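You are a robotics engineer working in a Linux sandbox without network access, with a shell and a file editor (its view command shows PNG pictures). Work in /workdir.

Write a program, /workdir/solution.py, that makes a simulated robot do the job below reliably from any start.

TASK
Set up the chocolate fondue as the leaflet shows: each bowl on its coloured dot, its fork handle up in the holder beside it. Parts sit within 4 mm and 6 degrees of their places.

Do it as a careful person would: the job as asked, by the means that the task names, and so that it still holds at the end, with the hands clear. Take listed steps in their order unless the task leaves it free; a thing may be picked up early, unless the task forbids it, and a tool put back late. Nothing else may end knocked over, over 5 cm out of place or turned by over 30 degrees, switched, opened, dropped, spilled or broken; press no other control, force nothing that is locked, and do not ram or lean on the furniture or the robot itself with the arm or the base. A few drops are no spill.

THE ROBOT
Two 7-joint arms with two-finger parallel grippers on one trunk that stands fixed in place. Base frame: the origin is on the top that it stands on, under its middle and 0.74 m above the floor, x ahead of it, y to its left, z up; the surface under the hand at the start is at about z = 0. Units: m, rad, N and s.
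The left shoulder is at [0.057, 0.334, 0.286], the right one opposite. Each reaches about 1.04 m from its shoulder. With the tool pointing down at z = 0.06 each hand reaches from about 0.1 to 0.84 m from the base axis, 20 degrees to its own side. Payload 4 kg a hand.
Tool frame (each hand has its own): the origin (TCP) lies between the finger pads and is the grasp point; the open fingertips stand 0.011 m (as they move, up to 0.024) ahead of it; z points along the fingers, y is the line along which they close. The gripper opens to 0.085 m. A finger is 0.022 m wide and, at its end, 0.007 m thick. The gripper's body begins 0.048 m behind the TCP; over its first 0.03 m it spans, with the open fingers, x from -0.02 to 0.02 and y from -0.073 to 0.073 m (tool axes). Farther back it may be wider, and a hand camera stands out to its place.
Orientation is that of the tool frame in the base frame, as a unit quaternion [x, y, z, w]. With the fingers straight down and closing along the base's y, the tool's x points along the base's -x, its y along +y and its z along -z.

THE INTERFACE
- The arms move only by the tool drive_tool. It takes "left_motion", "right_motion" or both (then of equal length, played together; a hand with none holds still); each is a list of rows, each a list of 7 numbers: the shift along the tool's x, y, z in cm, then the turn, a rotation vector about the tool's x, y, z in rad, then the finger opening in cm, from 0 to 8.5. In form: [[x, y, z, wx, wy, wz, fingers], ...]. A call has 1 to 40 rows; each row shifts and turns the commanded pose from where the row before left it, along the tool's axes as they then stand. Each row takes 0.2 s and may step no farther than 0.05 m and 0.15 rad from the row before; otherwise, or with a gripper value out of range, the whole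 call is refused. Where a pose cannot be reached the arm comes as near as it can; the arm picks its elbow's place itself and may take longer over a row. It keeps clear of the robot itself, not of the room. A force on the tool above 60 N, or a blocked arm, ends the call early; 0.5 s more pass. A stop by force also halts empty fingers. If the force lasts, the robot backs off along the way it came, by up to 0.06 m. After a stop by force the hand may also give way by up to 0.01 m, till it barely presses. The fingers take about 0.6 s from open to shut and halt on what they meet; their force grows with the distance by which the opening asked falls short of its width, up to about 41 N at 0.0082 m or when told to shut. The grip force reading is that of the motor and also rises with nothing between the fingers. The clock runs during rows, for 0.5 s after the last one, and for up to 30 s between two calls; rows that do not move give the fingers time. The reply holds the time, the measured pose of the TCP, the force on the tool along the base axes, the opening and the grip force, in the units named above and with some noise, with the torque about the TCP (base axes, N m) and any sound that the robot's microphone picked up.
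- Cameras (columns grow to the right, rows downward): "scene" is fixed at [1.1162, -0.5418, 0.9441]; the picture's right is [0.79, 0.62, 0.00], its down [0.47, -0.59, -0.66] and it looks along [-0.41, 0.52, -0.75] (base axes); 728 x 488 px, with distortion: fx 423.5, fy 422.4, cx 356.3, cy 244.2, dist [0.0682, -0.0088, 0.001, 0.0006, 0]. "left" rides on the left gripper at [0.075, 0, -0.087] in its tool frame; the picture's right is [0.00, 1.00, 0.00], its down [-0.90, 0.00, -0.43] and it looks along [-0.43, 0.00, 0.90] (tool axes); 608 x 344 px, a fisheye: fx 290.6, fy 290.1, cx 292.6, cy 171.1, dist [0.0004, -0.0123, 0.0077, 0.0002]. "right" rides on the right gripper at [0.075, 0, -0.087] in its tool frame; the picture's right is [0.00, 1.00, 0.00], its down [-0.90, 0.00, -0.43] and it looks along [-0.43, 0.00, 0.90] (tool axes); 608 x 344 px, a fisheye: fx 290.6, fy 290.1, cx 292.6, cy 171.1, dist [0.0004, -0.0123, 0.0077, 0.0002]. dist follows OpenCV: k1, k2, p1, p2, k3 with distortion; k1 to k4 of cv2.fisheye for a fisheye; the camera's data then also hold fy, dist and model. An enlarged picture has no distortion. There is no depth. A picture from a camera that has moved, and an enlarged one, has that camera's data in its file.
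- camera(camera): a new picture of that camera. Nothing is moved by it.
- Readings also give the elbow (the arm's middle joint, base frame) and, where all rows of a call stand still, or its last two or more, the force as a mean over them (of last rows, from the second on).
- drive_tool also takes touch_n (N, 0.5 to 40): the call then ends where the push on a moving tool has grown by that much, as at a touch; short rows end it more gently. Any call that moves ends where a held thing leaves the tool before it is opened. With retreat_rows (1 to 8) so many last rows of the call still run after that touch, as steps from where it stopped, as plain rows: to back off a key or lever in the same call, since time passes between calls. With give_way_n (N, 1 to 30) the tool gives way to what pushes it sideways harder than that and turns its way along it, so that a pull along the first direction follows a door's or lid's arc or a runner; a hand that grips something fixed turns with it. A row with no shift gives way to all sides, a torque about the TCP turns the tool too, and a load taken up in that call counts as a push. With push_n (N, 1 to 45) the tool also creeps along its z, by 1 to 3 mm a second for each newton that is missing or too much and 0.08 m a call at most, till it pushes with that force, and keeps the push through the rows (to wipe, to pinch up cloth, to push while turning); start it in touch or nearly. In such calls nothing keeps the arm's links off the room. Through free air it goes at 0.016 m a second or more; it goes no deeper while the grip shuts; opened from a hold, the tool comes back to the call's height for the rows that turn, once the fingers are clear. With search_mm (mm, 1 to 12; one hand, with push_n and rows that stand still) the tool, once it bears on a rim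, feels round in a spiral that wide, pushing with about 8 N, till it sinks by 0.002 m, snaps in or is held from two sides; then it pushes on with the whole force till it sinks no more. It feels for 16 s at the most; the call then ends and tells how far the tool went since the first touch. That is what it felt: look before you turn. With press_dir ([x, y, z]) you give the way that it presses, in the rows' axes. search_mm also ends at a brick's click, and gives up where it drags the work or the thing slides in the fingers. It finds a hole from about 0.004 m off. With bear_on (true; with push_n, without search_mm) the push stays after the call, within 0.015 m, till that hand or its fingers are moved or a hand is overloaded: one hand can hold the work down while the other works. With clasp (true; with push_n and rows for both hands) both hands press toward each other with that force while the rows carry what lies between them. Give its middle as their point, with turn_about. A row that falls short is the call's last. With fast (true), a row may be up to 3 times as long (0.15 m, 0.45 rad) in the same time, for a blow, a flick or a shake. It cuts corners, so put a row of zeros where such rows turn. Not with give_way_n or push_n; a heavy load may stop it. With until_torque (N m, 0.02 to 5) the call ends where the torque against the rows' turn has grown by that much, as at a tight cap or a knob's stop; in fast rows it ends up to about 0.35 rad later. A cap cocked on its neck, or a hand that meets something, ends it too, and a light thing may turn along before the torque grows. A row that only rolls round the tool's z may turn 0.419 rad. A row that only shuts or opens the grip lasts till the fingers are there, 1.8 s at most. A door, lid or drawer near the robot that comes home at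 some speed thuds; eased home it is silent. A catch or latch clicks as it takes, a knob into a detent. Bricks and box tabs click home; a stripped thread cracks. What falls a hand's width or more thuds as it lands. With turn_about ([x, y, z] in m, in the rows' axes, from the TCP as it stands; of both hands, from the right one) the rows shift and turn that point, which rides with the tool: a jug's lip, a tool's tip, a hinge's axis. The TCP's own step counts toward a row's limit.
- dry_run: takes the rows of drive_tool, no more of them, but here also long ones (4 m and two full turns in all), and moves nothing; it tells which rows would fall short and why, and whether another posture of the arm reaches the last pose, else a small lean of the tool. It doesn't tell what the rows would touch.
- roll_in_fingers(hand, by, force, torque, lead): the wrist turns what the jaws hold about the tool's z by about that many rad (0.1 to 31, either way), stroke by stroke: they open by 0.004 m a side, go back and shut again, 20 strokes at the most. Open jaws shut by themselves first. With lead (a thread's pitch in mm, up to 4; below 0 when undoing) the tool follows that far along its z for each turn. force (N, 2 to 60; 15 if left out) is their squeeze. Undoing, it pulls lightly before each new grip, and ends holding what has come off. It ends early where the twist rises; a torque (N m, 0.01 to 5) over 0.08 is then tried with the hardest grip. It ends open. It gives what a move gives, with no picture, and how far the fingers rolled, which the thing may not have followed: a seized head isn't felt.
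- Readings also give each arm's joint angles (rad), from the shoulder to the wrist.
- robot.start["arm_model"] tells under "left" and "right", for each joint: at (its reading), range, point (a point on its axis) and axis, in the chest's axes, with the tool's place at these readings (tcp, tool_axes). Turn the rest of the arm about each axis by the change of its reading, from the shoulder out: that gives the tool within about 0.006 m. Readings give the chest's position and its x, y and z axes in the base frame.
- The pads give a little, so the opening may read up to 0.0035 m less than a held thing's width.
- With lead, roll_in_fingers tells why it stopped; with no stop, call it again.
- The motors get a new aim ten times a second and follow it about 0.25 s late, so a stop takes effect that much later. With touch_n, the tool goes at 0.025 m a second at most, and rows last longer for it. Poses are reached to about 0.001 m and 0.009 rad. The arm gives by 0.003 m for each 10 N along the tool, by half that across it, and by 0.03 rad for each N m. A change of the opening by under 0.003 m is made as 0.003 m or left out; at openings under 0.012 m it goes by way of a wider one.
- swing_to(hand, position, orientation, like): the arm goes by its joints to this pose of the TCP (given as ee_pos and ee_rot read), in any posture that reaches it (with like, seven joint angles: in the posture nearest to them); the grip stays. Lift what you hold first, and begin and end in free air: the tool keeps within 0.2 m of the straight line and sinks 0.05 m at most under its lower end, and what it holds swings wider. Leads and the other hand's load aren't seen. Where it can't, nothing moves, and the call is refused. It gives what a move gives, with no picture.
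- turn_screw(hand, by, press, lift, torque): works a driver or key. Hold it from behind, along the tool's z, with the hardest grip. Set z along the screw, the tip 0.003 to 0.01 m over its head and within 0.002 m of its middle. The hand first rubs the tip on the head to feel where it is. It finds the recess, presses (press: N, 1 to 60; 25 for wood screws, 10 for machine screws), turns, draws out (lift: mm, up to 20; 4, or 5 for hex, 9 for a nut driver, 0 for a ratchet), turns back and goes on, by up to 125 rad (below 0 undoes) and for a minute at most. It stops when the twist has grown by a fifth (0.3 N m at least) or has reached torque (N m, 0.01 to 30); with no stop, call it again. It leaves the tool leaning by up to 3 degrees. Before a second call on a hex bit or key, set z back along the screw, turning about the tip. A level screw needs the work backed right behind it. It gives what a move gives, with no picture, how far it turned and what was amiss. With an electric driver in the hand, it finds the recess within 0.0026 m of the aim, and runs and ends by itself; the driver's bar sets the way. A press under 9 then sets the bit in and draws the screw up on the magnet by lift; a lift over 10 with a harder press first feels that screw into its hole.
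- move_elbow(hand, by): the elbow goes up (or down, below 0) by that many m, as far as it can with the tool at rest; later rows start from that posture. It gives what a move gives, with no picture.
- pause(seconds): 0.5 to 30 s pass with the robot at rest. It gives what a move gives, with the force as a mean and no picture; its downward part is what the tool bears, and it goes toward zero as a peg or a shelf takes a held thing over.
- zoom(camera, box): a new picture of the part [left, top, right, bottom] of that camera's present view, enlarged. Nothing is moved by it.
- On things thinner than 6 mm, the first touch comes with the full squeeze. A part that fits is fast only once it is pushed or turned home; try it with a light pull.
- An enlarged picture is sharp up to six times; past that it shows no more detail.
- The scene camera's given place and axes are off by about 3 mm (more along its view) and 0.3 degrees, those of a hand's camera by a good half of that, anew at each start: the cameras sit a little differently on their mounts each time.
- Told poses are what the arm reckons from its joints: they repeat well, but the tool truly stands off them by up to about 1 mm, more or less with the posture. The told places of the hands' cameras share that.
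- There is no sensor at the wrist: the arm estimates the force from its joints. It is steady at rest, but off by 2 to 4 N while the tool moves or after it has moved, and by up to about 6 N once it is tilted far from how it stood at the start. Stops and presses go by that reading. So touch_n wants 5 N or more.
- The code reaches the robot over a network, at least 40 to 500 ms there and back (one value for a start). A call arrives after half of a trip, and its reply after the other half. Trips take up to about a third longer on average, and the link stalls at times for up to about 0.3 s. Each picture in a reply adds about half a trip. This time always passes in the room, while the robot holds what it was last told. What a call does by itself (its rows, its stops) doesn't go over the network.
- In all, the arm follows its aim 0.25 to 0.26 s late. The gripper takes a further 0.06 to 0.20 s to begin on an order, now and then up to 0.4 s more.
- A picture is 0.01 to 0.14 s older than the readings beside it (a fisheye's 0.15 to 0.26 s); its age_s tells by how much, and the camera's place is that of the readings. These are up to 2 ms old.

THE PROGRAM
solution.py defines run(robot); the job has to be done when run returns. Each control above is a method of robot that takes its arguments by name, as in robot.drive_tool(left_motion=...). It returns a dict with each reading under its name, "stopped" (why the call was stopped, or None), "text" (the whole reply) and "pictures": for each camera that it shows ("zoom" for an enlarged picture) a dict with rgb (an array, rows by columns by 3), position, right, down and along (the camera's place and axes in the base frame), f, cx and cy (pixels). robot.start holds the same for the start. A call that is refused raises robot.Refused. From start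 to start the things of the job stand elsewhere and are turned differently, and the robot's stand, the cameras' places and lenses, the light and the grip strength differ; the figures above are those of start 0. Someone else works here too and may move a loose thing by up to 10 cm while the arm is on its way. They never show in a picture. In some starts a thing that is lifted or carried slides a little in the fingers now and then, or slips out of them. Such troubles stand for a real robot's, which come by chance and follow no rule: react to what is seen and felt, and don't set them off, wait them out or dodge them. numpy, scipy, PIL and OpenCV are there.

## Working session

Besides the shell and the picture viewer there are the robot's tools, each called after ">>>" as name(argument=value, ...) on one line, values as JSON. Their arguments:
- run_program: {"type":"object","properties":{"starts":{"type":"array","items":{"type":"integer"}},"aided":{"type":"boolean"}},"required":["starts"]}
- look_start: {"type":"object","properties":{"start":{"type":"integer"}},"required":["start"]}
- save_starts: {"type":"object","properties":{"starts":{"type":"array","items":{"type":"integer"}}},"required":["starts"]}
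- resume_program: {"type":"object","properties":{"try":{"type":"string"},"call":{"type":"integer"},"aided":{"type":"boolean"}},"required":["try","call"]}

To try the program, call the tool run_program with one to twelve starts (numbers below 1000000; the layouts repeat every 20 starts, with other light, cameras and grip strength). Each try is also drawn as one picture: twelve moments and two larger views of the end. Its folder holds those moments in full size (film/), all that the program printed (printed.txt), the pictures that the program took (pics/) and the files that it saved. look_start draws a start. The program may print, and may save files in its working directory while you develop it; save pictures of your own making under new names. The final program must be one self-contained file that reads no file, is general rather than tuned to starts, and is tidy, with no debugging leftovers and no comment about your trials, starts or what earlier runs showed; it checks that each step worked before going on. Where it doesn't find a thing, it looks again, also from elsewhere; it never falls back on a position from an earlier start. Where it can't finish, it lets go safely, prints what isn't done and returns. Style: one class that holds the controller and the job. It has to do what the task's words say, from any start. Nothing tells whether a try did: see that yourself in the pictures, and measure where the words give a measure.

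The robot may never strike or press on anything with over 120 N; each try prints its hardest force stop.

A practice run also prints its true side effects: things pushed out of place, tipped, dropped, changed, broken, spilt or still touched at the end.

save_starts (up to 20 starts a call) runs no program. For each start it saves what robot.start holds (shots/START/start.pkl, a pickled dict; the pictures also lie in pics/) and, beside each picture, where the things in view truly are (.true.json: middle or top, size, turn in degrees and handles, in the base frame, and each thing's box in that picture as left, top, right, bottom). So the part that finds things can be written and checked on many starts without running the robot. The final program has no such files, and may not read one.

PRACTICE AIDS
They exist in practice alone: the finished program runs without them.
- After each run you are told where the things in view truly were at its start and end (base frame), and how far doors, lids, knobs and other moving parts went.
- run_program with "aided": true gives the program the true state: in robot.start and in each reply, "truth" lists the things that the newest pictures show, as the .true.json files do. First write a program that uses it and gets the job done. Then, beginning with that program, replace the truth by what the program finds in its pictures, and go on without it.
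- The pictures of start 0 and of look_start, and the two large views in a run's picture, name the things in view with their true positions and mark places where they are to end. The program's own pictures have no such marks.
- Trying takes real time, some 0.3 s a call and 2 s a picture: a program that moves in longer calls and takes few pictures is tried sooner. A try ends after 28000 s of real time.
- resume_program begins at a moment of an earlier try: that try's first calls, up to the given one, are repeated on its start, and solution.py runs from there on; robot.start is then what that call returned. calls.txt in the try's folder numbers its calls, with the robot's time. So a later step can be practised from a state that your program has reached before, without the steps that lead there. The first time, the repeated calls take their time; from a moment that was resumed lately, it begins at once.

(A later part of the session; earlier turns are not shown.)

View /workdir/scratch/a.png

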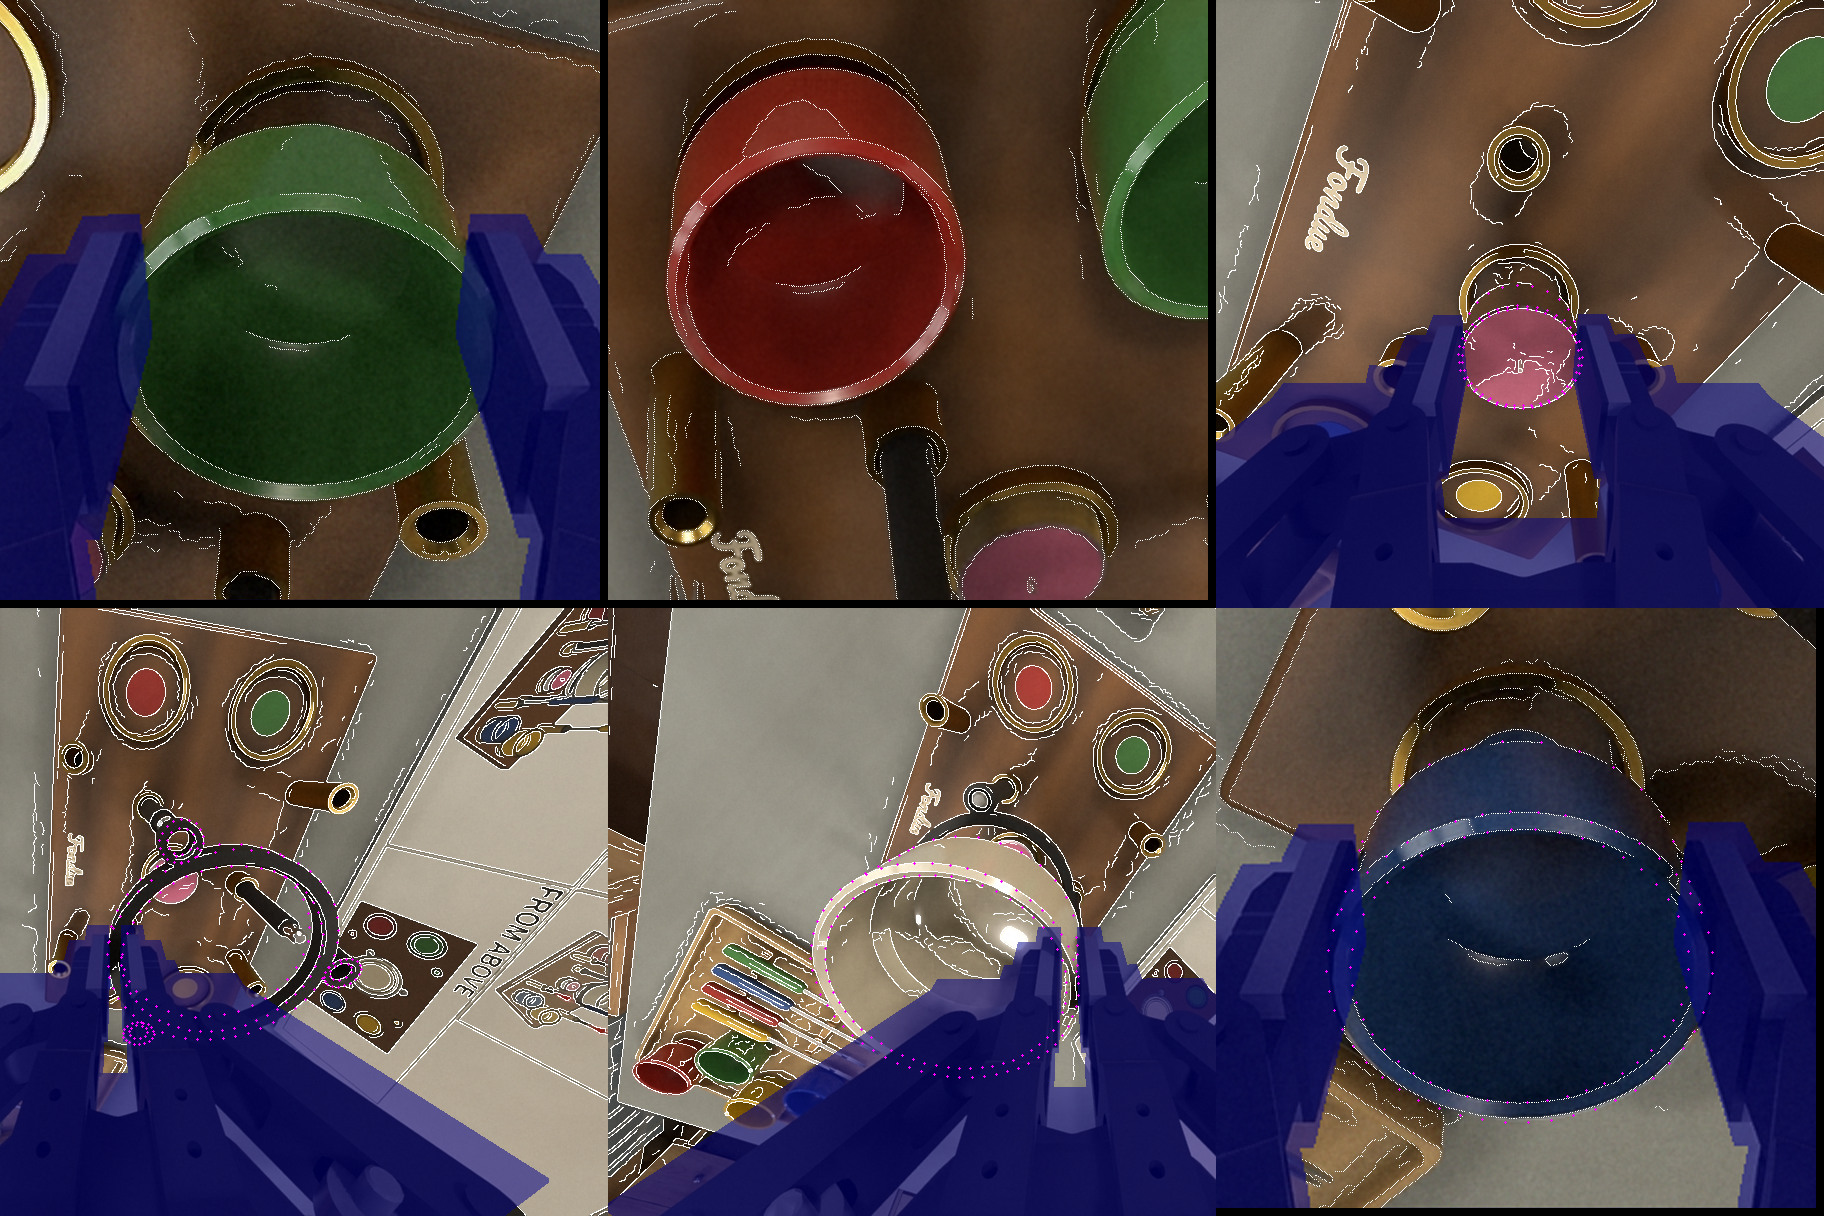

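```bash
cd /workdir; ls; ls src scratch runs; wc -l src/*; cat src/a_shapes.py src/b_vision.py
```

```text
build.py
pics
runs
scratch
shots
solution.py
src
start0
runs:
002_start0
003_start0
004_start0
005_start0
006_start0
007_start0
008_start0

scratch:
P.pkl
a.png
b.png
ba.py
base.py
c.png
camfix_r0.npy
dev.py
m2.py
meas.py
scenes0.png
scenes1.png
scenes2.png
sub.py
t1.py
t2.py
t3.py
t4.py
t5.py
vt.py

src:
a_shapes.py
b_vision.py
c_body.py
d_parts.py
e_job.py
  227 src/a_shapes.py
  286 src/b_vision.py
  148 src/c_body.py
   67 src/d_parts.py
  550 src/e_job.py
 1278 total
"""Set up the chocolate fondue in the leaflet's order: tealight, legs, ring, pot, bowls, forks.

Every thing is found by fitting its outline to the edges in a picture. The hand cameras are
calibrated on the board first. Each part is looked at before it is gripped, measured again in the
fingers above its place, lowered by touch, and checked after it is let go.
Poses are 4 x 4 matrices; lengths are in metres, except in the shape tables, which use millimetres.
"""
import itertools

import cv2
import numpy as np
from scipy.spatial import cKDTree
from scipy.spatial.transform import Rotation

MM = 0.001
HANDS = ("left", "right")
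SIDE = {"left": 1.0, "right": -1.0}
OTHER = {"left": "right", "right": "left"}


# ---------------------------------------------------------------- rigid motions

def rigid(shift=(0, 0, 0), turn=(0, 0, 0)):
    """Pose(s) from a shift and a rotation vector."""
    shift, turn = np.broadcast_arrays(np.asarray(shift, float), np.asarray(turn, float))
    pose = np.zeros(shift.shape[:-1] + (4, 4))
    axes = Rotation.from_rotvec(turn.reshape(-1, 3).copy()).as_matrix()
    pose[..., :3, :3] = axes.reshape(shift.shape + (3,))
    pose[..., :3, 3] = shift
    pose[..., 3, 3] = 1
    return pose


def axes_pose(origin, axes):
    """The pose with this origin and these x, y and z axes."""
    return rigid(origin, Rotation.from_matrix(np.transpose(axes)).as_rotvec())


def about(axis, angle):
    """Turn(s) about axis 0, 1 or 2."""
    return rigid(turn=np.multiply.outer(angle, np.eye(3)[axis]))


def along(axis, length):
    """Shift(s) along axis 0, 1 or 2."""
    return rigid(np.multiply.outer(length, np.eye(3)[axis]))


def invert(pose):
    back = np.zeros_like(pose)
    back[..., :3, :3] = np.swapaxes(pose[..., :3, :3], -1, -2)
    back[..., :3, 3] = -np.einsum("...ji,...j->...i", pose[..., :3, :3], pose[..., :3, 3])
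    back[..., 3, 3] = 1
    return back


def apply(pose, points):
    return points @ np.swapaxes(pose[..., :3, :3], -1, -2) + pose[..., None, :3, 3]


def turn_of(pose):
    vectors = Rotation.from_matrix(pose[..., :3, :3].reshape(-1, 3, 3)).as_rotvec()
    return vectors.reshape(pose.shape[:-2] + (3,))


def length(vectors):
    return np.sqrt((vectors * vectors).sum(-1))


def apart(a, b):
    """Distance and angle between poses."""
    return length(a[..., :3, 3] - b[..., :3, 3]), length(turn_of(invert(a) @ b))


def blend(a, b, shares):
    """Poses on the straight way from a to b."""
    step = invert(a) @ b
    return a @ rigid(np.multiply.outer(shares, step[:3, 3]), np.multiply.outer(shares, turn_of(step)))


def wrap(angle):
    return (angle + np.pi) % (2 * np.pi) - np.pi


def pointing(origin, direction):
    """A pose at an origin with its z along a direction."""
    return rigid(origin, lean_of(direction, 1.0))


def lean_of(direction, sign=-1.0):
    """The shortest turn from the vertical (down or up, by the sign) to a direction."""
    side = np.cross([0, 0, sign], direction)
    return side / (length(side) + 1e-12) * np.arctan2(length(side), sign * direction[2])


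def full_turn(count):
    return np.arange(count) * 2 * np.pi / count


DOWN = about(1, np.pi)


# ---------------------------------------------------------------- shapes
# A shape has its z along its axis and its origin in the middle of its foot. It consists of
#   edges:  rows of point, direction and the normals of the two faces that meet there,
#   walls:  rows of x, y, z, radius and side, for the outline of round walls,
#   spots:  rows of colour, points and weight: where a colour shows (or, below 0, does not),
#   tubes:  x, y, inner and outer radius, lower and upper z; and boxes: middle and half sizes.

def circle(r, z, count, x=0.0, y=0.0):
    angles = full_turn(count) + 0.05
    return np.stack([x + r * np.cos(angles), y + r * np.sin(angles), np.full(count, float(z))], 1)


def rim(r, z, count, x=0.0, y=0.0, face=1, wall=1):
    """A round edge between a face (1 up, -1 down, 0 hidden) and a wall (1 outer, -1 inner, 0 hidden)."""
    out = circle(1, 0, count)
    return np.hstack([circle(r, z, count, x, y) * MM, np.cross([0, 0, 1], out),
                      np.tile([0, 0, face], (count, 1)), wall * out])


def border(half_x, half_y, z, count, x=0.0, y=0.0):
    """The four upper edges of a box."""
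    rows = []
    for out, side in ((np.array([1, 0, 0]), np.array([0, 1, 0])), (np.array([0, 1, 0]), np.array([1, 0, 0]))):
        for sign in (-1, 1):
            for share in np.linspace(-0.88, 0.88, count):
                point = (sign * out + share * side) * [half_x, half_y, 0] + [x, y, z]
                rows.append([*point * MM, *side, 0, 0, 1, 0, 0, 0])
    return np.array(rows)


def wall(r, low, high, count, x=0.0, y=0.0):
    return np.array([[x * MM, y * MM, z * MM, r * MM, side]
                     for z in np.linspace(low, high, count) for side in (-1, 1)])


def rod(low, high, count, x=0.0, y=0.0):
    return np.array([[x, y, z] for z in np.linspace(low, high, count)])


def make_solid(tubes=(), boxes=()):
    tubes, boxes = (np.array(rows, float).reshape(-1, 6) * MM for rows in (tubes, boxes))
    x, y, _, r, low, high = tubes.T
    corners = np.vstack([boxes[:, :3] - boxes[:, 3:], boxes[:, :3] + boxes[:, 3:],
                         np.stack([x - r, y - r, low], 1), np.stack([x + r, y + r, high], 1)])
    return dict(tubes=tubes, boxes=boxes, low=corners.min(0), high=corners.max(0))


def make_shape(edges, spots, walls=(), tubes=(), boxes=(), middle=0.0, round_=False):
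    return dict(make_solid(tubes, boxes), edges=np.vstack(edges), walls=np.vstack([np.zeros((0, 5)), *walls]),
                spots=[(colour, np.array(points) * MM, weight) for colour, points, weight in spots],
                middle=middle * MM, round=round_)


BOARD_TOP = 18
DOTS = {"green": (-40, -112), "red": (40, -112), "yellow": (-40, 112), "blue": (40, 112)}
HOLDERS = {colour: (76 * np.sign(x), 70 * np.sign(y)) for colour, (x, y) in DOTS.items()}
SOCKETS = [(55.4 * np.cos(a), 55.4 * np.sin(a)) for a in full_turn(3) + np.pi]
LEG_CUPS = [(77.5, y) for y in (12, 59, 106)]

BOARD = make_shape(
    edges=[rim(23, 24, 24), rim(20.2, 22.5, 16, wall=0), border(94.75, 149.75, 15.5, 8)]
    + [rim(r, z, 20, *at, wall=0) for at in DOTS.values() for r, z in ((12, 18), (26, 23))]
    + [rim(r, z, 14, *at, wall=0) for at in SOCKETS for r, z in ((9.5, 34), (6.4, 32.5))]
    + [rim(r, z, 14, *at, wall=0) for at in HOLDERS.values() for r, z in ((8, 63), (4.9, 61.4))],
    walls=[wall(7.9, 28, 56, 4, *at) for at in HOLDERS.values()],
    spots=[(colour, circle(6, 18, 3, *at), 0.25) for colour, at in DOTS.items()],
    tubes=[(0, 0, 19.5, 23, 0, 24)] + [(*at, 22.5, 26, 0, 23) for at in DOTS.values()]
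    + [(*at, 6.4, 9.5, 0, 34) for at in SOCKETS] + [(*at, 5, 8, 0, 63) for at in HOLDERS.values()],
    boxes=[(0, 0, 9, 95, 150, 9)], middle=18)


def tray_shape(edges, tubes=(), boxes=()):
    rims = [(s * 110, 0, 7, 2.5, 135, 8) for s in (-1, 1)] + [(0, s * 132.5, 7, 112.5, 2.5, 8) for s in (-1, 1)]
    floor = [(x, y, 5) for x in (-95, -30, 30, 95) for y in (-120, -40, 40, 120)]
    around = [(x, y, 0) for x in (-130, 130) for y in (-100, 0, 100)]
    return make_shape(edges=[border(112.5, 135, 12, 12), border(108.5, 131, 14, 12), *edges], tubes=tubes,
                      spots=[("wood", floor, 1), ("wood", around, -0.5)],
                      boxes=[(0, 0, 0, 112.5, 135, 5), *rims, *boxes], middle=13)


POT_TRAY = tray_shape([rim(10, 25, 10, *at) for at in LEG_CUPS], tubes=[(*at, 6.8, 10, 0, 25) for at in LEG_CUPS])
FORK_TRAY = tray_shape([border(4, 56, 20, 10, x, -65)[:20] for x in (-30, 52)],
                       boxes=[(x, -65, 12, 4, 56, 12) for x in (-30, 52)])

TEALIGHT = make_shape(
    edges=[rim(18, 14, 40, wall=0), rim(19, 14, 40), rim(19, 0, 24, face=-1)],
    spots=[("pink", circle(13, 14, 8), 1), ("pink", circle(26, 14, 8), -0.7)],
    tubes=[(0, 0, 0, 19, 0, 15)], middle=10, round_=True)

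LEG = make_shape(
    edges=[rim(6, 75, 20), rim(4, 85.8, 14), rim(6, 1, 24, face=-1)],
    walls=[wall(6, 4, 73, 24), wall(4, 78, 85, 4)],
    spots=[("black", rod(25, 68, 7), 1), ("black", rod(82, 86, 2), -0.2),
           ("black", np.vstack([circle(16, z, 4) for z in (40, 60)]), -0.6)],
    tubes=[(0, 0, 0, 6, 0, 75), (0, 0, 0, 4, 75, 87)], middle=50, round_=True)

RING = make_shape(
    edges=[rim(48.3, 9, 48), rim(42.3, 9, 48, wall=0), rim(48.3, 0, 36, face=0), rim(42.3, 0, 36, face=0, wall=-1)]
    + [rim(7.7, 9, 18, *at) for at in SOCKETS] + [rim(4.7, 8, 10, *at, wall=0) for at in SOCKETS],
    spots=[("black", circle(45.3, 7, 12), 0.7), ("black", circle(33, 7, 6), -0.7),
           ("black", np.vstack([circle(5.5, 7, 3, *at) for at in SOCKETS]), 0.3)],
    tubes=[(0, 0, 42.3, 48.3, 0, 9)] + [(*at, 4.6, 7.7, 0, 9) for at in SOCKETS], middle=7)

POT = make_shape(
    edges=[rim(46.8, 61, 56), rim(42.7, 60, 56, wall=0), rim(47, 24, 32, face=-1)],
    walls=[wall(47, 28, 57, 5)],
    spots=[("cream", circle(45, 61, 10), 0.6), ("cream", circle(36, 52, 6), 0.4)],
    tubes=[(0, 0, 43, 47, 28, 61), (0, 0, 0, 41, 0, 30)], middle=50, round_=True)


def bowl_shape(colour):
    return make_shape(
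        edges=[rim(27.9, 35, 48), rim(24.7, 34, 48, wall=0), rim(28, 11, 28, face=-1)],
        walls=[wall(28, 14, 32, 4)],
        spots=[(colour, circle(26, 34, 10), 1), (colour, circle(40, 30, 8), -0.5)],
        tubes=[(0, 0, 0, 28, 0, 35)], middle=28, round_=True)


def fork_shape(colour):
    return make_shape(
        edges=[rim(4.3, 96, 20, face=-1), rim(4, 171, 20)],
        walls=[wall(6, 103, 166, 16), wall(1.7, 33, 93, 14), wall(1.1, 4, 20, 4, 0, -2.8), wall(1.1, 4, 20, 4, 0, 2.8)],
        spots=[(colour, rod(100, 167, 8), 1), (colour, np.vstack([rod(84, 90, 2), rod(178, 184, 2)]), -0.5),
               (colour, np.vstack([circle(15, z, 4) for z in (115, 150)]), -0.4)],
        tubes=[(0, 0, 0, 6, 96, 171), (0, 0, 0, 1.8, 30, 96), (0, 0, 0, 3.7, 0, 31)], middle=130)


# ---------------------------------------------------------------- pictures

EDGE_BINS = 10
EDGE_ANGLE_WEIGHT = 3.0
# Hue (degrees), its width, and the least strength of each colour, in log ratios to the grey table.
HUES = {"red": (3, 15, 0.55), "pink": (25, 16, 0.25), "green": (-143, 30, 0.25), "blue": (125, 30, 0.25),
        "yellow": (-82, 12, 0.7), "wood": (-58, 16, 0.3), "cream": (-58, 35, 0.06)}


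def pixels(view, points):
    """Where points, given in the camera's axes, show in its picture."""
    x, y, z = points[..., 0], points[..., 1], np.maximum(points[..., 2], 0.005)
    k = view.get("dist")
    if view.get("model") == "fisheye":
        r = np.hypot(x, y) + 1e-12
        t = np.arctan2(r, z)
        scale = t * np.polyval([*k[::-1], 1], t * t) / r
        u, v = x * scale, y * scale
    else:
        u, v = x / z, y / z
        if k is not None:
            r2 = np.minimum(u * u + v * v, 2.0)
            scale = 1 + r2 * (k[0] + r2 * (k[1] + r2 * k[4]))
            u, v = (u * scale + 2 * k[2] * u * v + k[3] * (r2 + 2 * u * u),
                    v * scale + 2 * k[3] * u * v + k[2] * (r2 + 2 * v * v))
    return np.stack([view["cx"] + view["f"] * u, view["cy"] + view.get("fy", view["f"]) * v], -1)


def told_pose(picture):
    return axes_pose(picture["position"], [picture["right"], picture["down"], picture["along"]])


def colour_ratios(rgb):
    smooth = cv2.GaussianBlur(rgb.astype(np.float32), (0, 0), 1.0) + 4
    return np.log(smooth[..., 0] / smooth[..., 1]), np.log(smooth[..., 2] / smooth[..., 1]), smooth.mean(-1)


def colour_cast(rgb):
    red, blue, light = colour_ratios(rgb)
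    grey = (abs(red) < 0.2) & (abs(blue) < 0.25) & (light > 70) & (light < 235)
    return (np.median(red[grey]), np.median(blue[grey])) if grey.mean() > 0.03 else (0.04, -0.07)


def likeness(view, colour):
    """For each pixel, how much it looks like the colour, from 0 to 1."""
    maps = view["maps"]
    if "ratios" not in maps:
        maps["ratios"] = colour_ratios(view["rgb"])
    if colour not in maps:
        red, blue, light = maps["ratios"]
        red, blue = red - view["cast"][0], blue - view["cast"][1]
        strength = np.hypot(red, blue)
        usual = np.median(light[view["free"]])
        if colour == "black":
            like = np.clip((0.95 - light / usual) / 0.4, 0, 1) * np.clip((0.5 - strength) / 0.25, 0, 1)
        else:
            hue, width, least = HUES[colour]
            off = (np.degrees(np.arctan2(blue, red)) - hue + 180) % 360 - 180
            like = np.exp(-0.5 * (off / width) ** 4) * np.clip(2.5 * strength / least - 1.5, 0, 1)
            if colour == "cream":
                like *= np.clip((0.55 - strength) / 0.2, 0, 1) * np.clip(2.5 * light / usual - 1.5, 0, 1)
        maps[colour] = like.astype(np.float32)
    return maps[colour]


def edge_key(places, angles):
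    return np.concatenate([places, EDGE_ANGLE_WEIGHT * np.stack([np.cos(2 * angles), np.sin(2 * angles)], -1)], -1)


def edges_of(view):
    """The picture's edges: a search tree of their places and directions, and distance maps by direction."""
    maps = view["maps"]
    if "edges" not in maps:
        smooth = cv2.GaussianBlur(view["rgb"].astype(np.float32), (0, 0), view["blur"])
        gx, gy = cv2.Scharr(smooth, -1, 1, 0) / 32, cv2.Scharr(smooth, -1, 0, 1) / 32
        xx, xy, yy = (gx * gx).sum(-1), (gx * gy).sum(-1), (gy * gy).sum(-1)
        size = np.sqrt(np.hypot(xx - yy, 2 * xy))
        angle = 0.5 * np.arctan2(2 * xy, xx - yy)
        least = np.maximum(0.016 * (smooth.mean(-1) + 25), 2.6 * np.median(size))
        rows, cols = np.indices(size.shape, dtype=np.float32)
        ahead, behind = (cv2.remap(size, cols + s * np.cos(angle), rows + s * np.sin(angle), cv2.INTER_LINEAR,
                                   borderMode=cv2.BORDER_REPLICATE) for s in (1, -1))
        crest = (size > ahead) & (size >= behind) & (size > least) & view["free"]
        _, labels, stats, _ = cv2.connectedComponentsWithStats(crest.astype(np.uint8))
        crest &= stats[labels, cv2.CC_STAT_AREA] >= 7
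        crest[0, 0] = True
        nudge = 0.5 * (ahead - behind)[crest] / np.maximum((2 * size - ahead - behind)[crest], 1e-6)
        found = angle[crest]
        places = np.stack([cols[crest] + nudge * np.cos(found), rows[crest] + nudge * np.sin(found)], 1)
        distances = []
        for middle in np.arange(EDGE_BINS) * np.pi / EDGE_BINS:
            alike = crest & (abs(np.cos(angle - middle)) > np.cos(0.36))
            distances.append(cv2.distanceTransform((~alike).astype(np.uint8), cv2.DIST_L2, 3))
        maps["edges"] = cKDTree(edge_key(places, found)), np.array(distances)
    return maps["edges"]


def cells(view, places):
    """Row and column of picture places, and whether they are in the picture and not behind the own hand."""
    height, width = view["free"].shape
    cols, rows = np.rint(np.clip(places, -5, 5000)).astype(int).T
    inside = (cols > 1) & (cols < width - 2) & (rows > 1) & (rows < height - 2)
    rows, cols = (rows * inside).T, (cols * inside).T
    return rows, cols, inside.T & view["free"][rows, cols]


def outline(shape, view, relative):
    """The outline of a shape at poses in the camera's axes.

    Gives its points, their places, normal directions and metres per pixel, and which face the camera.
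    """
    eye = invert(relative)[:, None, :3, 3]
    edges, walls = shape["edges"], shape["walls"]
    sight = eye - edges[:, :3]
    facing = np.maximum((sight * edges[:, 6:9]).sum(-1), (sight * edges[:, 9:]).sum(-1)) > 0
    off = eye[..., :2] - walls[:, :2]
    share = walls[:, 3] / np.maximum(length(off), 1e-6)
    bearing = np.arctan2(off[..., 1], off[..., 0]) + walls[:, 4] * np.arccos(np.minimum(share, 1))
    sides = walls[:, :3] + walls[:, 3:4] * np.stack([np.cos(bearing), np.sin(bearing), 0 * bearing], -1)
    points = np.concatenate([np.broadcast_to(edges[:, :3], sight.shape), sides], 1)
    ways = np.vstack([edges[:, 3:6], np.tile([0, 0, 1.0], (len(walls), 1))])
    seen = apply(relative, points)
    places = pixels(view, seen)
    way = pixels(view, apply(relative, points + 0.3 * MM * ways)) - places
    angles = np.arctan2(way[..., 0], -way[..., 1])
    return points, places, angles, np.maximum(seen[..., 2], 0.02) / view["f"], np.hstack([facing, share < 0.9])


def paint_score(shape, view, poses):
    """How well the colours in the picture agree with the shape at each pose."""
    relative = invert(view["pose"]) @ poses
    score = 0.0
    for colour, points, weight in shape["spots"]:
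        rows, cols, visible = cells(view, pixels(view, apply(relative, points)))
        shown = np.maximum(visible.sum(1), 0.5 * len(points))
        score = score + weight * (likeness(view, colour)[rows, cols] * visible).sum(1) / shown
    return score


def edge_score(shape, view, poses, slack=0.0):
    """The share of the shape's outline in view that lies on edges of the picture, and the share in view."""
    _, places, angles, scale, facing = outline(shape, view, invert(view["pose"]) @ poses)
    rows, cols, visible = cells(view, places)
    visible &= facing & view.get("in_sight", True)
    bins = np.rint(angles * EDGE_BINS / np.pi).astype(int) % EDGE_BINS
    off = edges_of(view)[1][bins, rows, cols] / np.maximum(max(slack, 0.3 * MM) / scale, 1.5)
    count = visible.sum(1)
    on_edge = (np.exp(-0.5 * off * off) * visible).sum(1)
    return on_edge / np.maximum(count, 0.3 * facing.sum(1) + 1), count / (facing.sum(1) + 1)


def moved(base, pivot, change):
    return pivot @ rigid(change[..., :3], change[..., 3:6]) @ invert(pivot) @ base


def settle(shape, views, base, pivot, change, spread, reach):
    """Draw the shape onto the nearest edges, from several starts at once.

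    A change is a shift and a turn in the pivot's axes; six more numbers move the camera on its
    mount. The spread tells how large each of them is expected to be, with 0 for those that are fixed.
    """
    free = np.flatnonzero(spread)
    probes = np.vstack([np.zeros(len(spread)), 1e-5 * np.eye(len(spread))[free]])
    change = change.copy()
    for gate in np.r_[np.geomspace(max(reach, 0.4 * MM), 0.3 * MM, 8), [0.3 * MM] * 3]:
        trials = change + probes[:, None]
        poses = moved(base, pivot, trials)
        mount = rigid(trials[..., 6:9], trials[..., 9:]) if len(spread) > 6 else np.eye(4)
        matrix = np.tile(np.diag(spread[free] ** -2.0), (len(change), 1, 1))
        pull = -change[:, free] / spread[free] ** 2
        for view in views:
            relative = invert(view["pose"] @ mount) @ poses
            points, places, angles, scale, facing = outline(shape, view, relative[0])
            tree = edges_of(view)[0]
            nearest = tree.data[tree.query(edge_key(np.clip(places, -999, 4999), angles))[1]]
            normal = np.stack([np.cos(angles), np.sin(angles)], -1) * scale[..., None]
            off = ((nearest[..., :2] - places) * normal).sum(-1)
            width = np.maximum(gate, 1.1 * scale)
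            alike = length(nearest[..., 2:] - edge_key(places, angles)[..., 2:]) < EDGE_ANGLE_WEIGHT
            near = length(nearest[..., :2] - places) * scale < 2.5 * width
            visible = cells(view, places)[2] & facing & view.get("in_sight", True)
            weight = (visible & alike & near) / (1 + (2 * off / width) ** 2) ** 2
            weight = weight / (0.5 * width) ** 2 * 20 / len(points[0])
            slope = ((pixels(view, apply(relative[1:], points)) - places) * normal).sum(-1) / 1e-5
            matrix += np.einsum("ikp,kp,jkp->kij", slope, weight, slope)
            pull += np.einsum("ikp,kp->ki", slope, weight * off)
        change[:, free] += np.linalg.solve(matrix, pull[..., None])[..., 0]
    return change


def rate(shape, views, poses, slack=0.0):
    """Edge agreement, colour agreement and share in view of poses, over several pictures."""
    edge, shown = np.array([edge_score(shape, view, poses, slack) for view in views]).transpose(1, 0, 2)
    paint = np.array([paint_score(shape, view, poses) for view in views])
    weight = (shown + 1e-3) / (shown + 1e-3).sum(0)
    return (edge * weight).sum(0), (paint * weight).sum(0), shown.max(0)


def best_of(shape, views, poses, penalty=0.0):
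    edge, paint, shown = rate(shape, views, poses)
    best = np.argmax(edge + 0.4 * paint - penalty)
    return dict(pose=poses[best], edge=edge[best], paint=paint[best], shown=shown[best],
                score=edge[best] + 0.4 * paint[best])


def middle_of(shape, pose):
    return pose[..., :3, 3] + shape["middle"] * pose[..., :3, 2]


def leeway(shape, pose, level, height, tilt, heading):
    """The spread of a resting thing's pose in its own axes."""
    upward = pose[2, :3] ** 2
    turns = (tilt + (heading - tilt) * upward) * [1, 1, not shape["round"]]
    return np.r_[level + (height - level) * upward, turns]


def fit(shape, views, guess, spread, pivot=None, tries=900):
    """The pose near a guess that agrees best with the pictures."""
    spread = np.asarray(spread, float)
    pivot = guess @ along(2, shape["middle"]) if pivot is None else pivot
    changes = np.random.default_rng(0).normal(size=(tries, 6)) * spread
    changes[:tries // 3] *= 0.35
    changes[0] = 0
    reach = max(0.35 * spread[:3].max(), 0.015 * spread[3:].max(), 0.7 * MM)
    edge, paint, _ = rate(shape, views, moved(guess, pivot, changes), 0.6 * reach)
    chosen = np.r_[0, np.argsort(-edge - 0.4 * paint)[:15]]
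    changes = settle(shape, views, guess, pivot, changes[chosen], spread, reach)
    penalty = 0.003 * ((changes / np.maximum(spread, 1e-9)) ** 2).sum(1)
    return best_of(shape, views, moved(guess, pivot, changes), penalty)


def is_seen(find):
    return find["edge"] > 0.55 and find["paint"] > 0.3 and find["shown"] > 0.3


def scan(shape, view, rest, turns, point, half=0.22):
    """Search around a point for a shape in a resting pose, turned any of some ways; likely poses, best first."""
    step = float(np.clip(0.06 * (shape["high"] - shape["low"])[:2].min(), 4 * MM, 10 * MM))
    ticks = np.arange(-half, half + step / 2, step)
    grid = np.stack(np.meshgrid(point[0] + ticks, point[1] + ticks, [0.0]), -1).reshape(-1, 3)
    centre = middle_of(shape, rest)
    rest = rigid([-centre[0], -centre[1], 0]) @ rest
    grid = grid[cells(view, pixels(view, apply(invert(view["pose"]), grid + [0, 0, centre[2]])))[2]]
    pool, paints = [], []
    for turned in about(2, turns) @ rest:
        poses = np.tile(turned, (len(grid), 1, 1))
        poses[:, :3, 3] += grid
        paint = paint_score(shape, view, poses)
        keep = np.argsort(-paint)[:3000 // len(turns) + 40]
        pool.append(poses[keep[paint[keep] > 0.15]])
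        paints.append(paint[keep[paint[keep] > 0.15]])
    pool, paints = np.concatenate(pool), np.concatenate(paints)
    if not len(pool):
        return []
    pool = pool[np.argsort(-edge_score(shape, view, pool, 0.6 * step)[0] - 0.6 * paints)]
    starts = distinct(shape, pool[:600], 1.9 * step, 40)
    pivots = rigid(middle_of(shape, starts))
    spread = np.array([0.01, 0.01, 0.002, 0.003, 0.003, 0.1])
    poses = moved(starts, pivots, settle(shape, [view], starts, pivots, np.zeros((len(starts), 6)), spread, step))
    edge, paint, _ = rate(shape, [view], poses)
    order = np.argsort(-edge - 0.4 * paint)
    order = order[(edge[order] > 0.3) & (paint[order] > 0.15)]
    return distinct(shape, poses[order], 0.02, 4, any_turn=True)


def distinct(shape, poses, gap, most, any_turn=False):
    """The first poses of a ranking that differ from all before them."""
    kept = []
    while len(poses) and len(kept) < most:
        kept.append(poses[0])
        far = length(middle_of(shape, poses) - middle_of(shape, poses[0])) > gap
        poses = poses[far | ((apart(poses, poses[0])[1] > 0.3) & (not any_turn))]
    return np.array(kept)


def fit_mount(views, boards):
    """The board's pose and the camera's error on its mount, from the board's pose in each of several pictures."""
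    rows = [np.c_[np.eye(3), -view["pose"][:3, :3]] for view in views] + [np.eye(6)[2:3], 0.1 * np.eye(6)[3:]]
    values = [board[:3, 3] for board in boards] + [[0.0], np.zeros(3)]
    centre, shift = np.linalg.lstsq(np.vstack(rows), np.concatenate(values), rcond=None)[0].reshape(2, 3)
    level = rigid([*centre[:2], 0], [0, 0, np.arctan2(*np.mean(boards, 0)[1::-1, 0])])
    spread = np.array([0.003, 0.003, 0.0005, 0.002, 0.002, 0.01] + [0.002] * 3 + [0.004] * 3)
    change = settle(BOARD, views, level, level, np.r_[np.zeros(6), shift, np.zeros(3)][None], spread, 0.0015)[0]
    return moved(level, level, change), rigid(change[6:9], change[9:])
```

```bash
cd /workdir; cat src/c_body.py src/d_parts.py
```

```text
# ---------------------------------------------------------------- the robot's body

def fingertip(width):
    """How far the fingertips stand ahead of the TCP at an opening."""
    return 0.024 - 0.013 * (max(width - 0.01, 0) / 0.075) ** 2


def hand_blocks(width):
    """Corner points of the pieces of the gripper that its own camera sees, in the tool's axes."""
    half, tip = width / 2 / MM, fingertip(width) / MM
    joint = (58 + 0.2 * half, -62 - 0.5 * half)
    pieces = [(11.5, [(half, tip), (half + 7.5, tip), (half, tip - 39), (half + 7.5, tip - 39)]),
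              (8.0, [(half + 7, tip - 6), (half + 15, tip - 6), (half + 7, tip - 39), (half + 15, tip - 39)]),
              (15.0, [(half + 3, tip - 37), (half + 34, tip - 37), (half + 34, tip - 55), (half + 3, tip - 52)]),
              (20.0, [(half + 1.5, tip - 40), (half + 14, tip - 37), (20, -76), (7, -76)]),
              (15.0, [(half + 17, tip - 46), (half + 34, tip - 42), (joint[0] + 9, joint[1]), (joint[0] - 12, joint[1])]),
              (16.0, [(0, -47), (24, -47), (42, -75), (0, -75)])]
    return [np.array([[x, side * y, z] for x in (-deep, deep) for y, z in corners]) * MM
            for deep, corners in pieces for side in (-1, 1)]


def hand_mask(view, width, mount):
    """Which pixels of a hand camera's picture the gripper leaves free."""
    hidden = np.zeros(view["rgb"].shape[:2], np.uint8)
    for block in hand_blocks(width):
        corners = np.clip(pixels(view, apply(invert(mount), block)), -3000, 3000).astype(np.int32)
        cv2.fillConvexPoly(hidden, cv2.convexHull(corners), 1)
    return cv2.dilate(hidden, np.ones((5, 5), np.uint8)) == 0


def hand_boxes(width):
    """The gripper as boxes in the tool's axes, in millimetres."""
    half, tip = width / 2 / MM, fingertip(width) / MM
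    joint = -74 - 0.5 * half
    fingers = [(half + 3.6, tip - 19.5, 11, 3.6, 19.5), (half + 10.5, tip - 23, 8, 3.7, 16),
               (half + 18.5, tip - 46, 15, 15.5, 9), (50 + 0.25 * half, (joint + tip - 44) / 2, 16, 16, (tip - 44 - joint) / 2)]
    return np.array([(0, side * y, z, *sizes) for y, z, *sizes in fingers for side in (-1, 1)]
                    + [(0, 0, -66, 20, 40, 18), (0, 0, -108, 36, 40, 30), (-42, 0, -98, 12, 19, 19),
                       (66, 0, -96, 32, 22, 16), (20, 0, -150, 59, 42, 13)], float)


def box_balls(boxes):
    """Balls (centre and radius) that fill boxes."""
    balls = []
    for centre, half in zip(boxes[:, :3], boxes[:, 3:]):
        r = half.min()
        ticks = [np.linspace(r - h, h - r, int(np.ceil(1.3 * (h - r) / r)) + 1) for h in half]
        for places, radius in ((ticks, r), ([(0.15 * r - h, h - 0.15 * r) for h in half], 0.15 * r)):
            points = centre + np.stack(np.meshgrid(*places), -1).reshape(-1, 3)
            balls.append(np.c_[points, np.full(len(points), radius)])
    return np.vstack(balls)


def tube_balls(tubes):
    """Balls that line the outside of tubes."""
    balls = []
    for x, y, _, outer, low, high in tubes:
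        r = min(outer, (high - low) / 2, 8 * MM)
        for z in np.linspace(low + r, high - r, int(np.ceil((high - low - 2 * r) / max(1.5 * r, 6 * MM))) + 1):
            points = circle(outer - r, z, int(4 * (outer - r) / r) + 1, x, y)
            balls.append(np.c_[points, np.full(len(points), r)])
    return np.vstack(balls)


def gaps(solids, points, most=0.07):
    """The distance of points from the nearest of the solids, each a shape and its pose; below 0 inside."""
    flat = points.reshape(-1, 3)
    least = np.full(len(flat), most)
    for solid, pose in solids:
        local = apply(invert(pose), flat)
        near = np.flatnonzero(((local > solid["low"] - most) & (local < solid["high"] + most)).all(1))
        local = local[near]
        beyond = [abs(local - box[:3]) - box[3:] for box in solid["boxes"]]
        for x, y, inner, outer, low, high in solid["tubes"]:
            r = np.hypot(local[:, 0] - x, local[:, 1] - y)
            beyond.append(np.stack([np.maximum(r - outer, inner - r) if inner else r - outer,
                                    np.maximum(local[:, 2] - high, low - local[:, 2])], 1))
        for out in beyond:
            least[near] = np.minimum(least[near], length(np.maximum(out, 0)) + np.minimum(out.max(1), 0))
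    return least.reshape(points.shape[:-1])


def make_arm(model, chest):
    """An arm's joints in the base frame, each as a twist, from the robot's own model."""
    points, axes = apply(chest, np.array(model["point"])), np.array(model["axis"]) @ chest[:3, :3].T
    axes /= length(axes)[:, None]
    twists = np.zeros((7, 4, 4))
    twists[:, :3, :3] = np.cross(np.eye(3), axes[:, None])
    twists[:, :3, 3] = np.cross(points, axes)
    return dict(at=np.array(model["at"]), limits=np.array(model["range"]), points=points, axes=axes, twists=twists,
                tool=chest @ axes_pose(model["tcp"], model["tool_axes"]))


def forward(arm, angles):
    """The tool's pose and the joints' points and axes, for rows of joint angles."""
    turns = (angles - arm["at"])[..., None, None]
    steps = np.eye(4) + np.sin(turns) * arm["twists"] + (1 - np.cos(turns)) * (arm["twists"] @ arm["twists"])
    for joint in range(1, 7):
        steps[:, joint] = steps[:, joint - 1] @ steps[:, joint]
    points = np.einsum("njab,jb->nja", steps[..., :3, :3], arm["points"]) + steps[..., :3, 3]
    return steps[:, 6] @ arm["tool"], points, np.einsum("njab,jb->nja", steps[..., :3, :3], arm["axes"])


def follow(arm, angles, path):
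    """The joint angles along a path of tool poses, each by the least change; None if the arm cannot follow."""
    angles, trail = np.array([angles], float), []
    least = min(slack(arm, angles)[0] - 0.02, 0.12)
    for pose in path:
        for _ in range(3):
            tool, points, axes = (part[0] for part in forward(arm, angles))
            slopes = np.c_[np.cross(axes, tool[:3, 3] - points), 0.3 * axes]
            miss = np.r_[pose[:3, 3] - tool[:3, 3], 0.3 * turn_of(pose @ invert(tool))]
            angles = angles + slopes @ np.linalg.solve(slopes.T @ slopes + 1e-5 * np.eye(6), miss)
        if length(miss) > 2 * MM or slack(arm, angles)[0] < least:
            return None
        trail.append(angles[0])
    return np.array(trail)


def slack(arm, angles):
    """How far joint angles are from the nearest limit; a straight elbow counts as one."""
    room = np.minimum(angles - arm["limits"][:, 0], arm["limits"][:, 1] - angles).min(1)
    return np.minimum(room, angles[:, 3] - 0.2)


def links(arm, angles):
    """Points along the arm from the middle of the upper arm to the gripper."""
    tool, points, _ = forward(arm, angles)
    corners = np.stack([points[:, 2], points[:, 3], points[:, 5], tool[:, :3, 3] - 0.18 * tool[:, :3, 2]], 1)
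    shares = np.linspace(0, 1, 7)[:, None, None, None]
    return corners, np.concatenate(corners[:, :-1] * (1 - shares) + corners[:, 1:] * shares, 1)


def stretch(a, b, pace, long_way=False):
    """Tool poses, one a row, from a to b with a gentle start and end; the tool may spin the long way round."""
    leans = [lean_of(pose[:3, 2]) for pose in (a, b)]
    first, last = (turn_of(rigid(turn=-lean) @ pose @ DOWN)[2] for lean, pose in zip(leans, (a, b)))
    spin = wrap(last - first)
    spin -= 2 * np.pi * np.sign(spin) * long_way
    shift = b[:3, 3] - a[:3, 3]
    size = max(length(shift) / pace, (abs(spin) + length(leans[1] - leans[0])) / min(0.14, 5 * pace))
    rows = np.arange(int(np.ceil(size + 1.8)) if size > 0.3 else 1)
    steps = np.minimum(0.3 + 0.5 * np.minimum(rows, rows[::-1]), 1)
    shares = (np.cumsum(steps) / steps.sum())[:, None]
    leaned = rigid(a[:3, 3] + shares * shift, leans[0] + shares * (leans[1] - leans[0]))
    return leaned @ about(2, first + shares[:, 0] * spin) @ DOWN


# ---------------------------------------------------------------- the parts and their places

def grip(height, ahead, lean=0.0, offset=0.0, bearing=0.0, flip=0.0):
    """A tool pose in a part's axes; the pads touch at a height and offset, so many mm ahead of the TCP."""
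    touch = about(2, bearing) @ rigid([0, offset * MM, height * MM]) @ about(2, flip)
    return touch @ DOWN @ about(1, lean) @ along(2, -ahead * MM)


def lying_grip(height, past, lean, width, **more):
    """A grip on a lying part, with the fingertips so many mm below its axis."""
    slant = abs(np.pi / 2 - abs(lean))
    return grip(height, fingertip(width * MM) / MM - (past - 11 * np.sin(slant)) / np.cos(slant), lean, **more)


def make_part(shape, place, depth, width, opening, grips, squeeze=0, turns=24, radius=None, needs=()):
    """A part with its place on the board, how deep it goes in there, and its grips, each with a cost."""
    return dict(shape=shape, place=rigid(np.multiply(place, MM)), depth=depth * MM, width=width * MM,
                opening=opening * MM, squeeze=squeeze * MM, turns=about(2, full_turn(turns)), needs=needs,
                grips=np.array([pose for pose, _ in grips]), costs=np.array([cost for _, cost in grips]),
                balls=tube_balls(shape["tubes"]), radius=radius)


def make_parts():
    """The parts in the leaflet's order; forks on the right come first, as the hand reaches in from the left."""
    slants, flips = (-0.8, 0.8), (0, np.pi)
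    parts = {"tealight": make_part(
        TEALIGHT, (0, 0, BOARD_TOP), 6, 37.5, 52, squeeze=32, grips=[(grip(12, 18.5), 0)]
        + [(grip(12, 20, lean), 1) for lean in (-0.17, 0.17)] + [(lying_grip(13, 4, lean, 38), 4) for lean in slants])}
    legs = ["leg 1", "leg 2", "leg 3"]
    for name, at in zip(legs, SOCKETS):
        parts[name] = make_part(
            LEG, (*at, BOARD_TOP), 16, 12, 26, grips=[(grip(62, 11, lean), 3 * abs(lean)) for lean in (0, -0.17, 0.17, -0.35)]
            + [(lying_grip(62, 5, lean, 12), 4 + lean) for lean in slants])
    parts["ring"] = make_part(
        RING, (0, 0, 93), 12, 7.3, 26, turns=3, needs=legs, grips=[
            (grip(5, 20.5, lean, 44.6, np.radians(bearing - 90), flip), 6 * abs(lean) + abs(bearing) / 50)
            for bearing in (-22.5, -7.5, 7.5, 22.5) for flip in flips for lean in (0, -0.1, 0.1)])
    parts["pot"] = make_part(
        POT, (0, 0, 74), 28, 9, 28, needs=["ring"],
        grips=[(grip(50, 12, lean, 44, 0, flip), 8 * abs(lean)) for flip in flips for lean in (0, -0.17, 0.17)]
        + [(lying_grip(54, 10, lean, 9, offset=44, flip=flip), 4) for lean in slants for flip in flips])
    for colour, at in DOTS.items():
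        parts[colour + " bowl"] = make_part(
            bowl_shape(colour), (*at, BOARD_TOP), 5, 56, 68, squeeze=49,
            grips=[(grip(24, 9, lean), 2 * abs(lean)) for lean in (0, -0.17, 0.17, -0.35)]
            + [(lying_grip(24, 9, lean, 56), 4) for lean in slants])
    for colour, at in HOLDERS.items():
        parts[colour + " fork"] = make_part(
            fork_shape(colour), (*at, BOARD_TOP), 45, 11.7, 18,
            grips=[(lying_grip(height, 5.5, np.pi / 2 - slant, 12), 2 * abs(slant - 0.07) + (158 - height) / 40)
                   for height in (158, 135, 115) for slant in (-0.12, 0, 0.12)] + [(grip(160, 10), 3)])
    return parts


PARTS = make_parts()
SHAPES = {"board": BOARD, "pot tray": POT_TRAY, "fork tray": FORK_TRAY,
          **{name: part["shape"] for name, part in PARTS.items()}}
KITS = {"right": ["pot tray", *list(PARTS)[:6]], "left": ["fork tray", *list(PARTS)[6:]]}

# Room that is kept free: the table, the leaflet that leans back behind the board, and the table's far ends.
TABLE = make_solid(boxes=[(500, 0, -50, 900, 1200, 50)]
                   + [(500, side * 850, 0, 600, 300, 70) for side in (-1, 1)]
                   + [(200, side * 850, 0, 220, 260, 280) for side in (-1, 1)])
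LEAFLET = make_solid(boxes=[(-168, 0, -80, 168, 330, 80)])
LEAFLET_PLACE = rigid([-0.11, 0, 0], [0, np.radians(54), 0])
```

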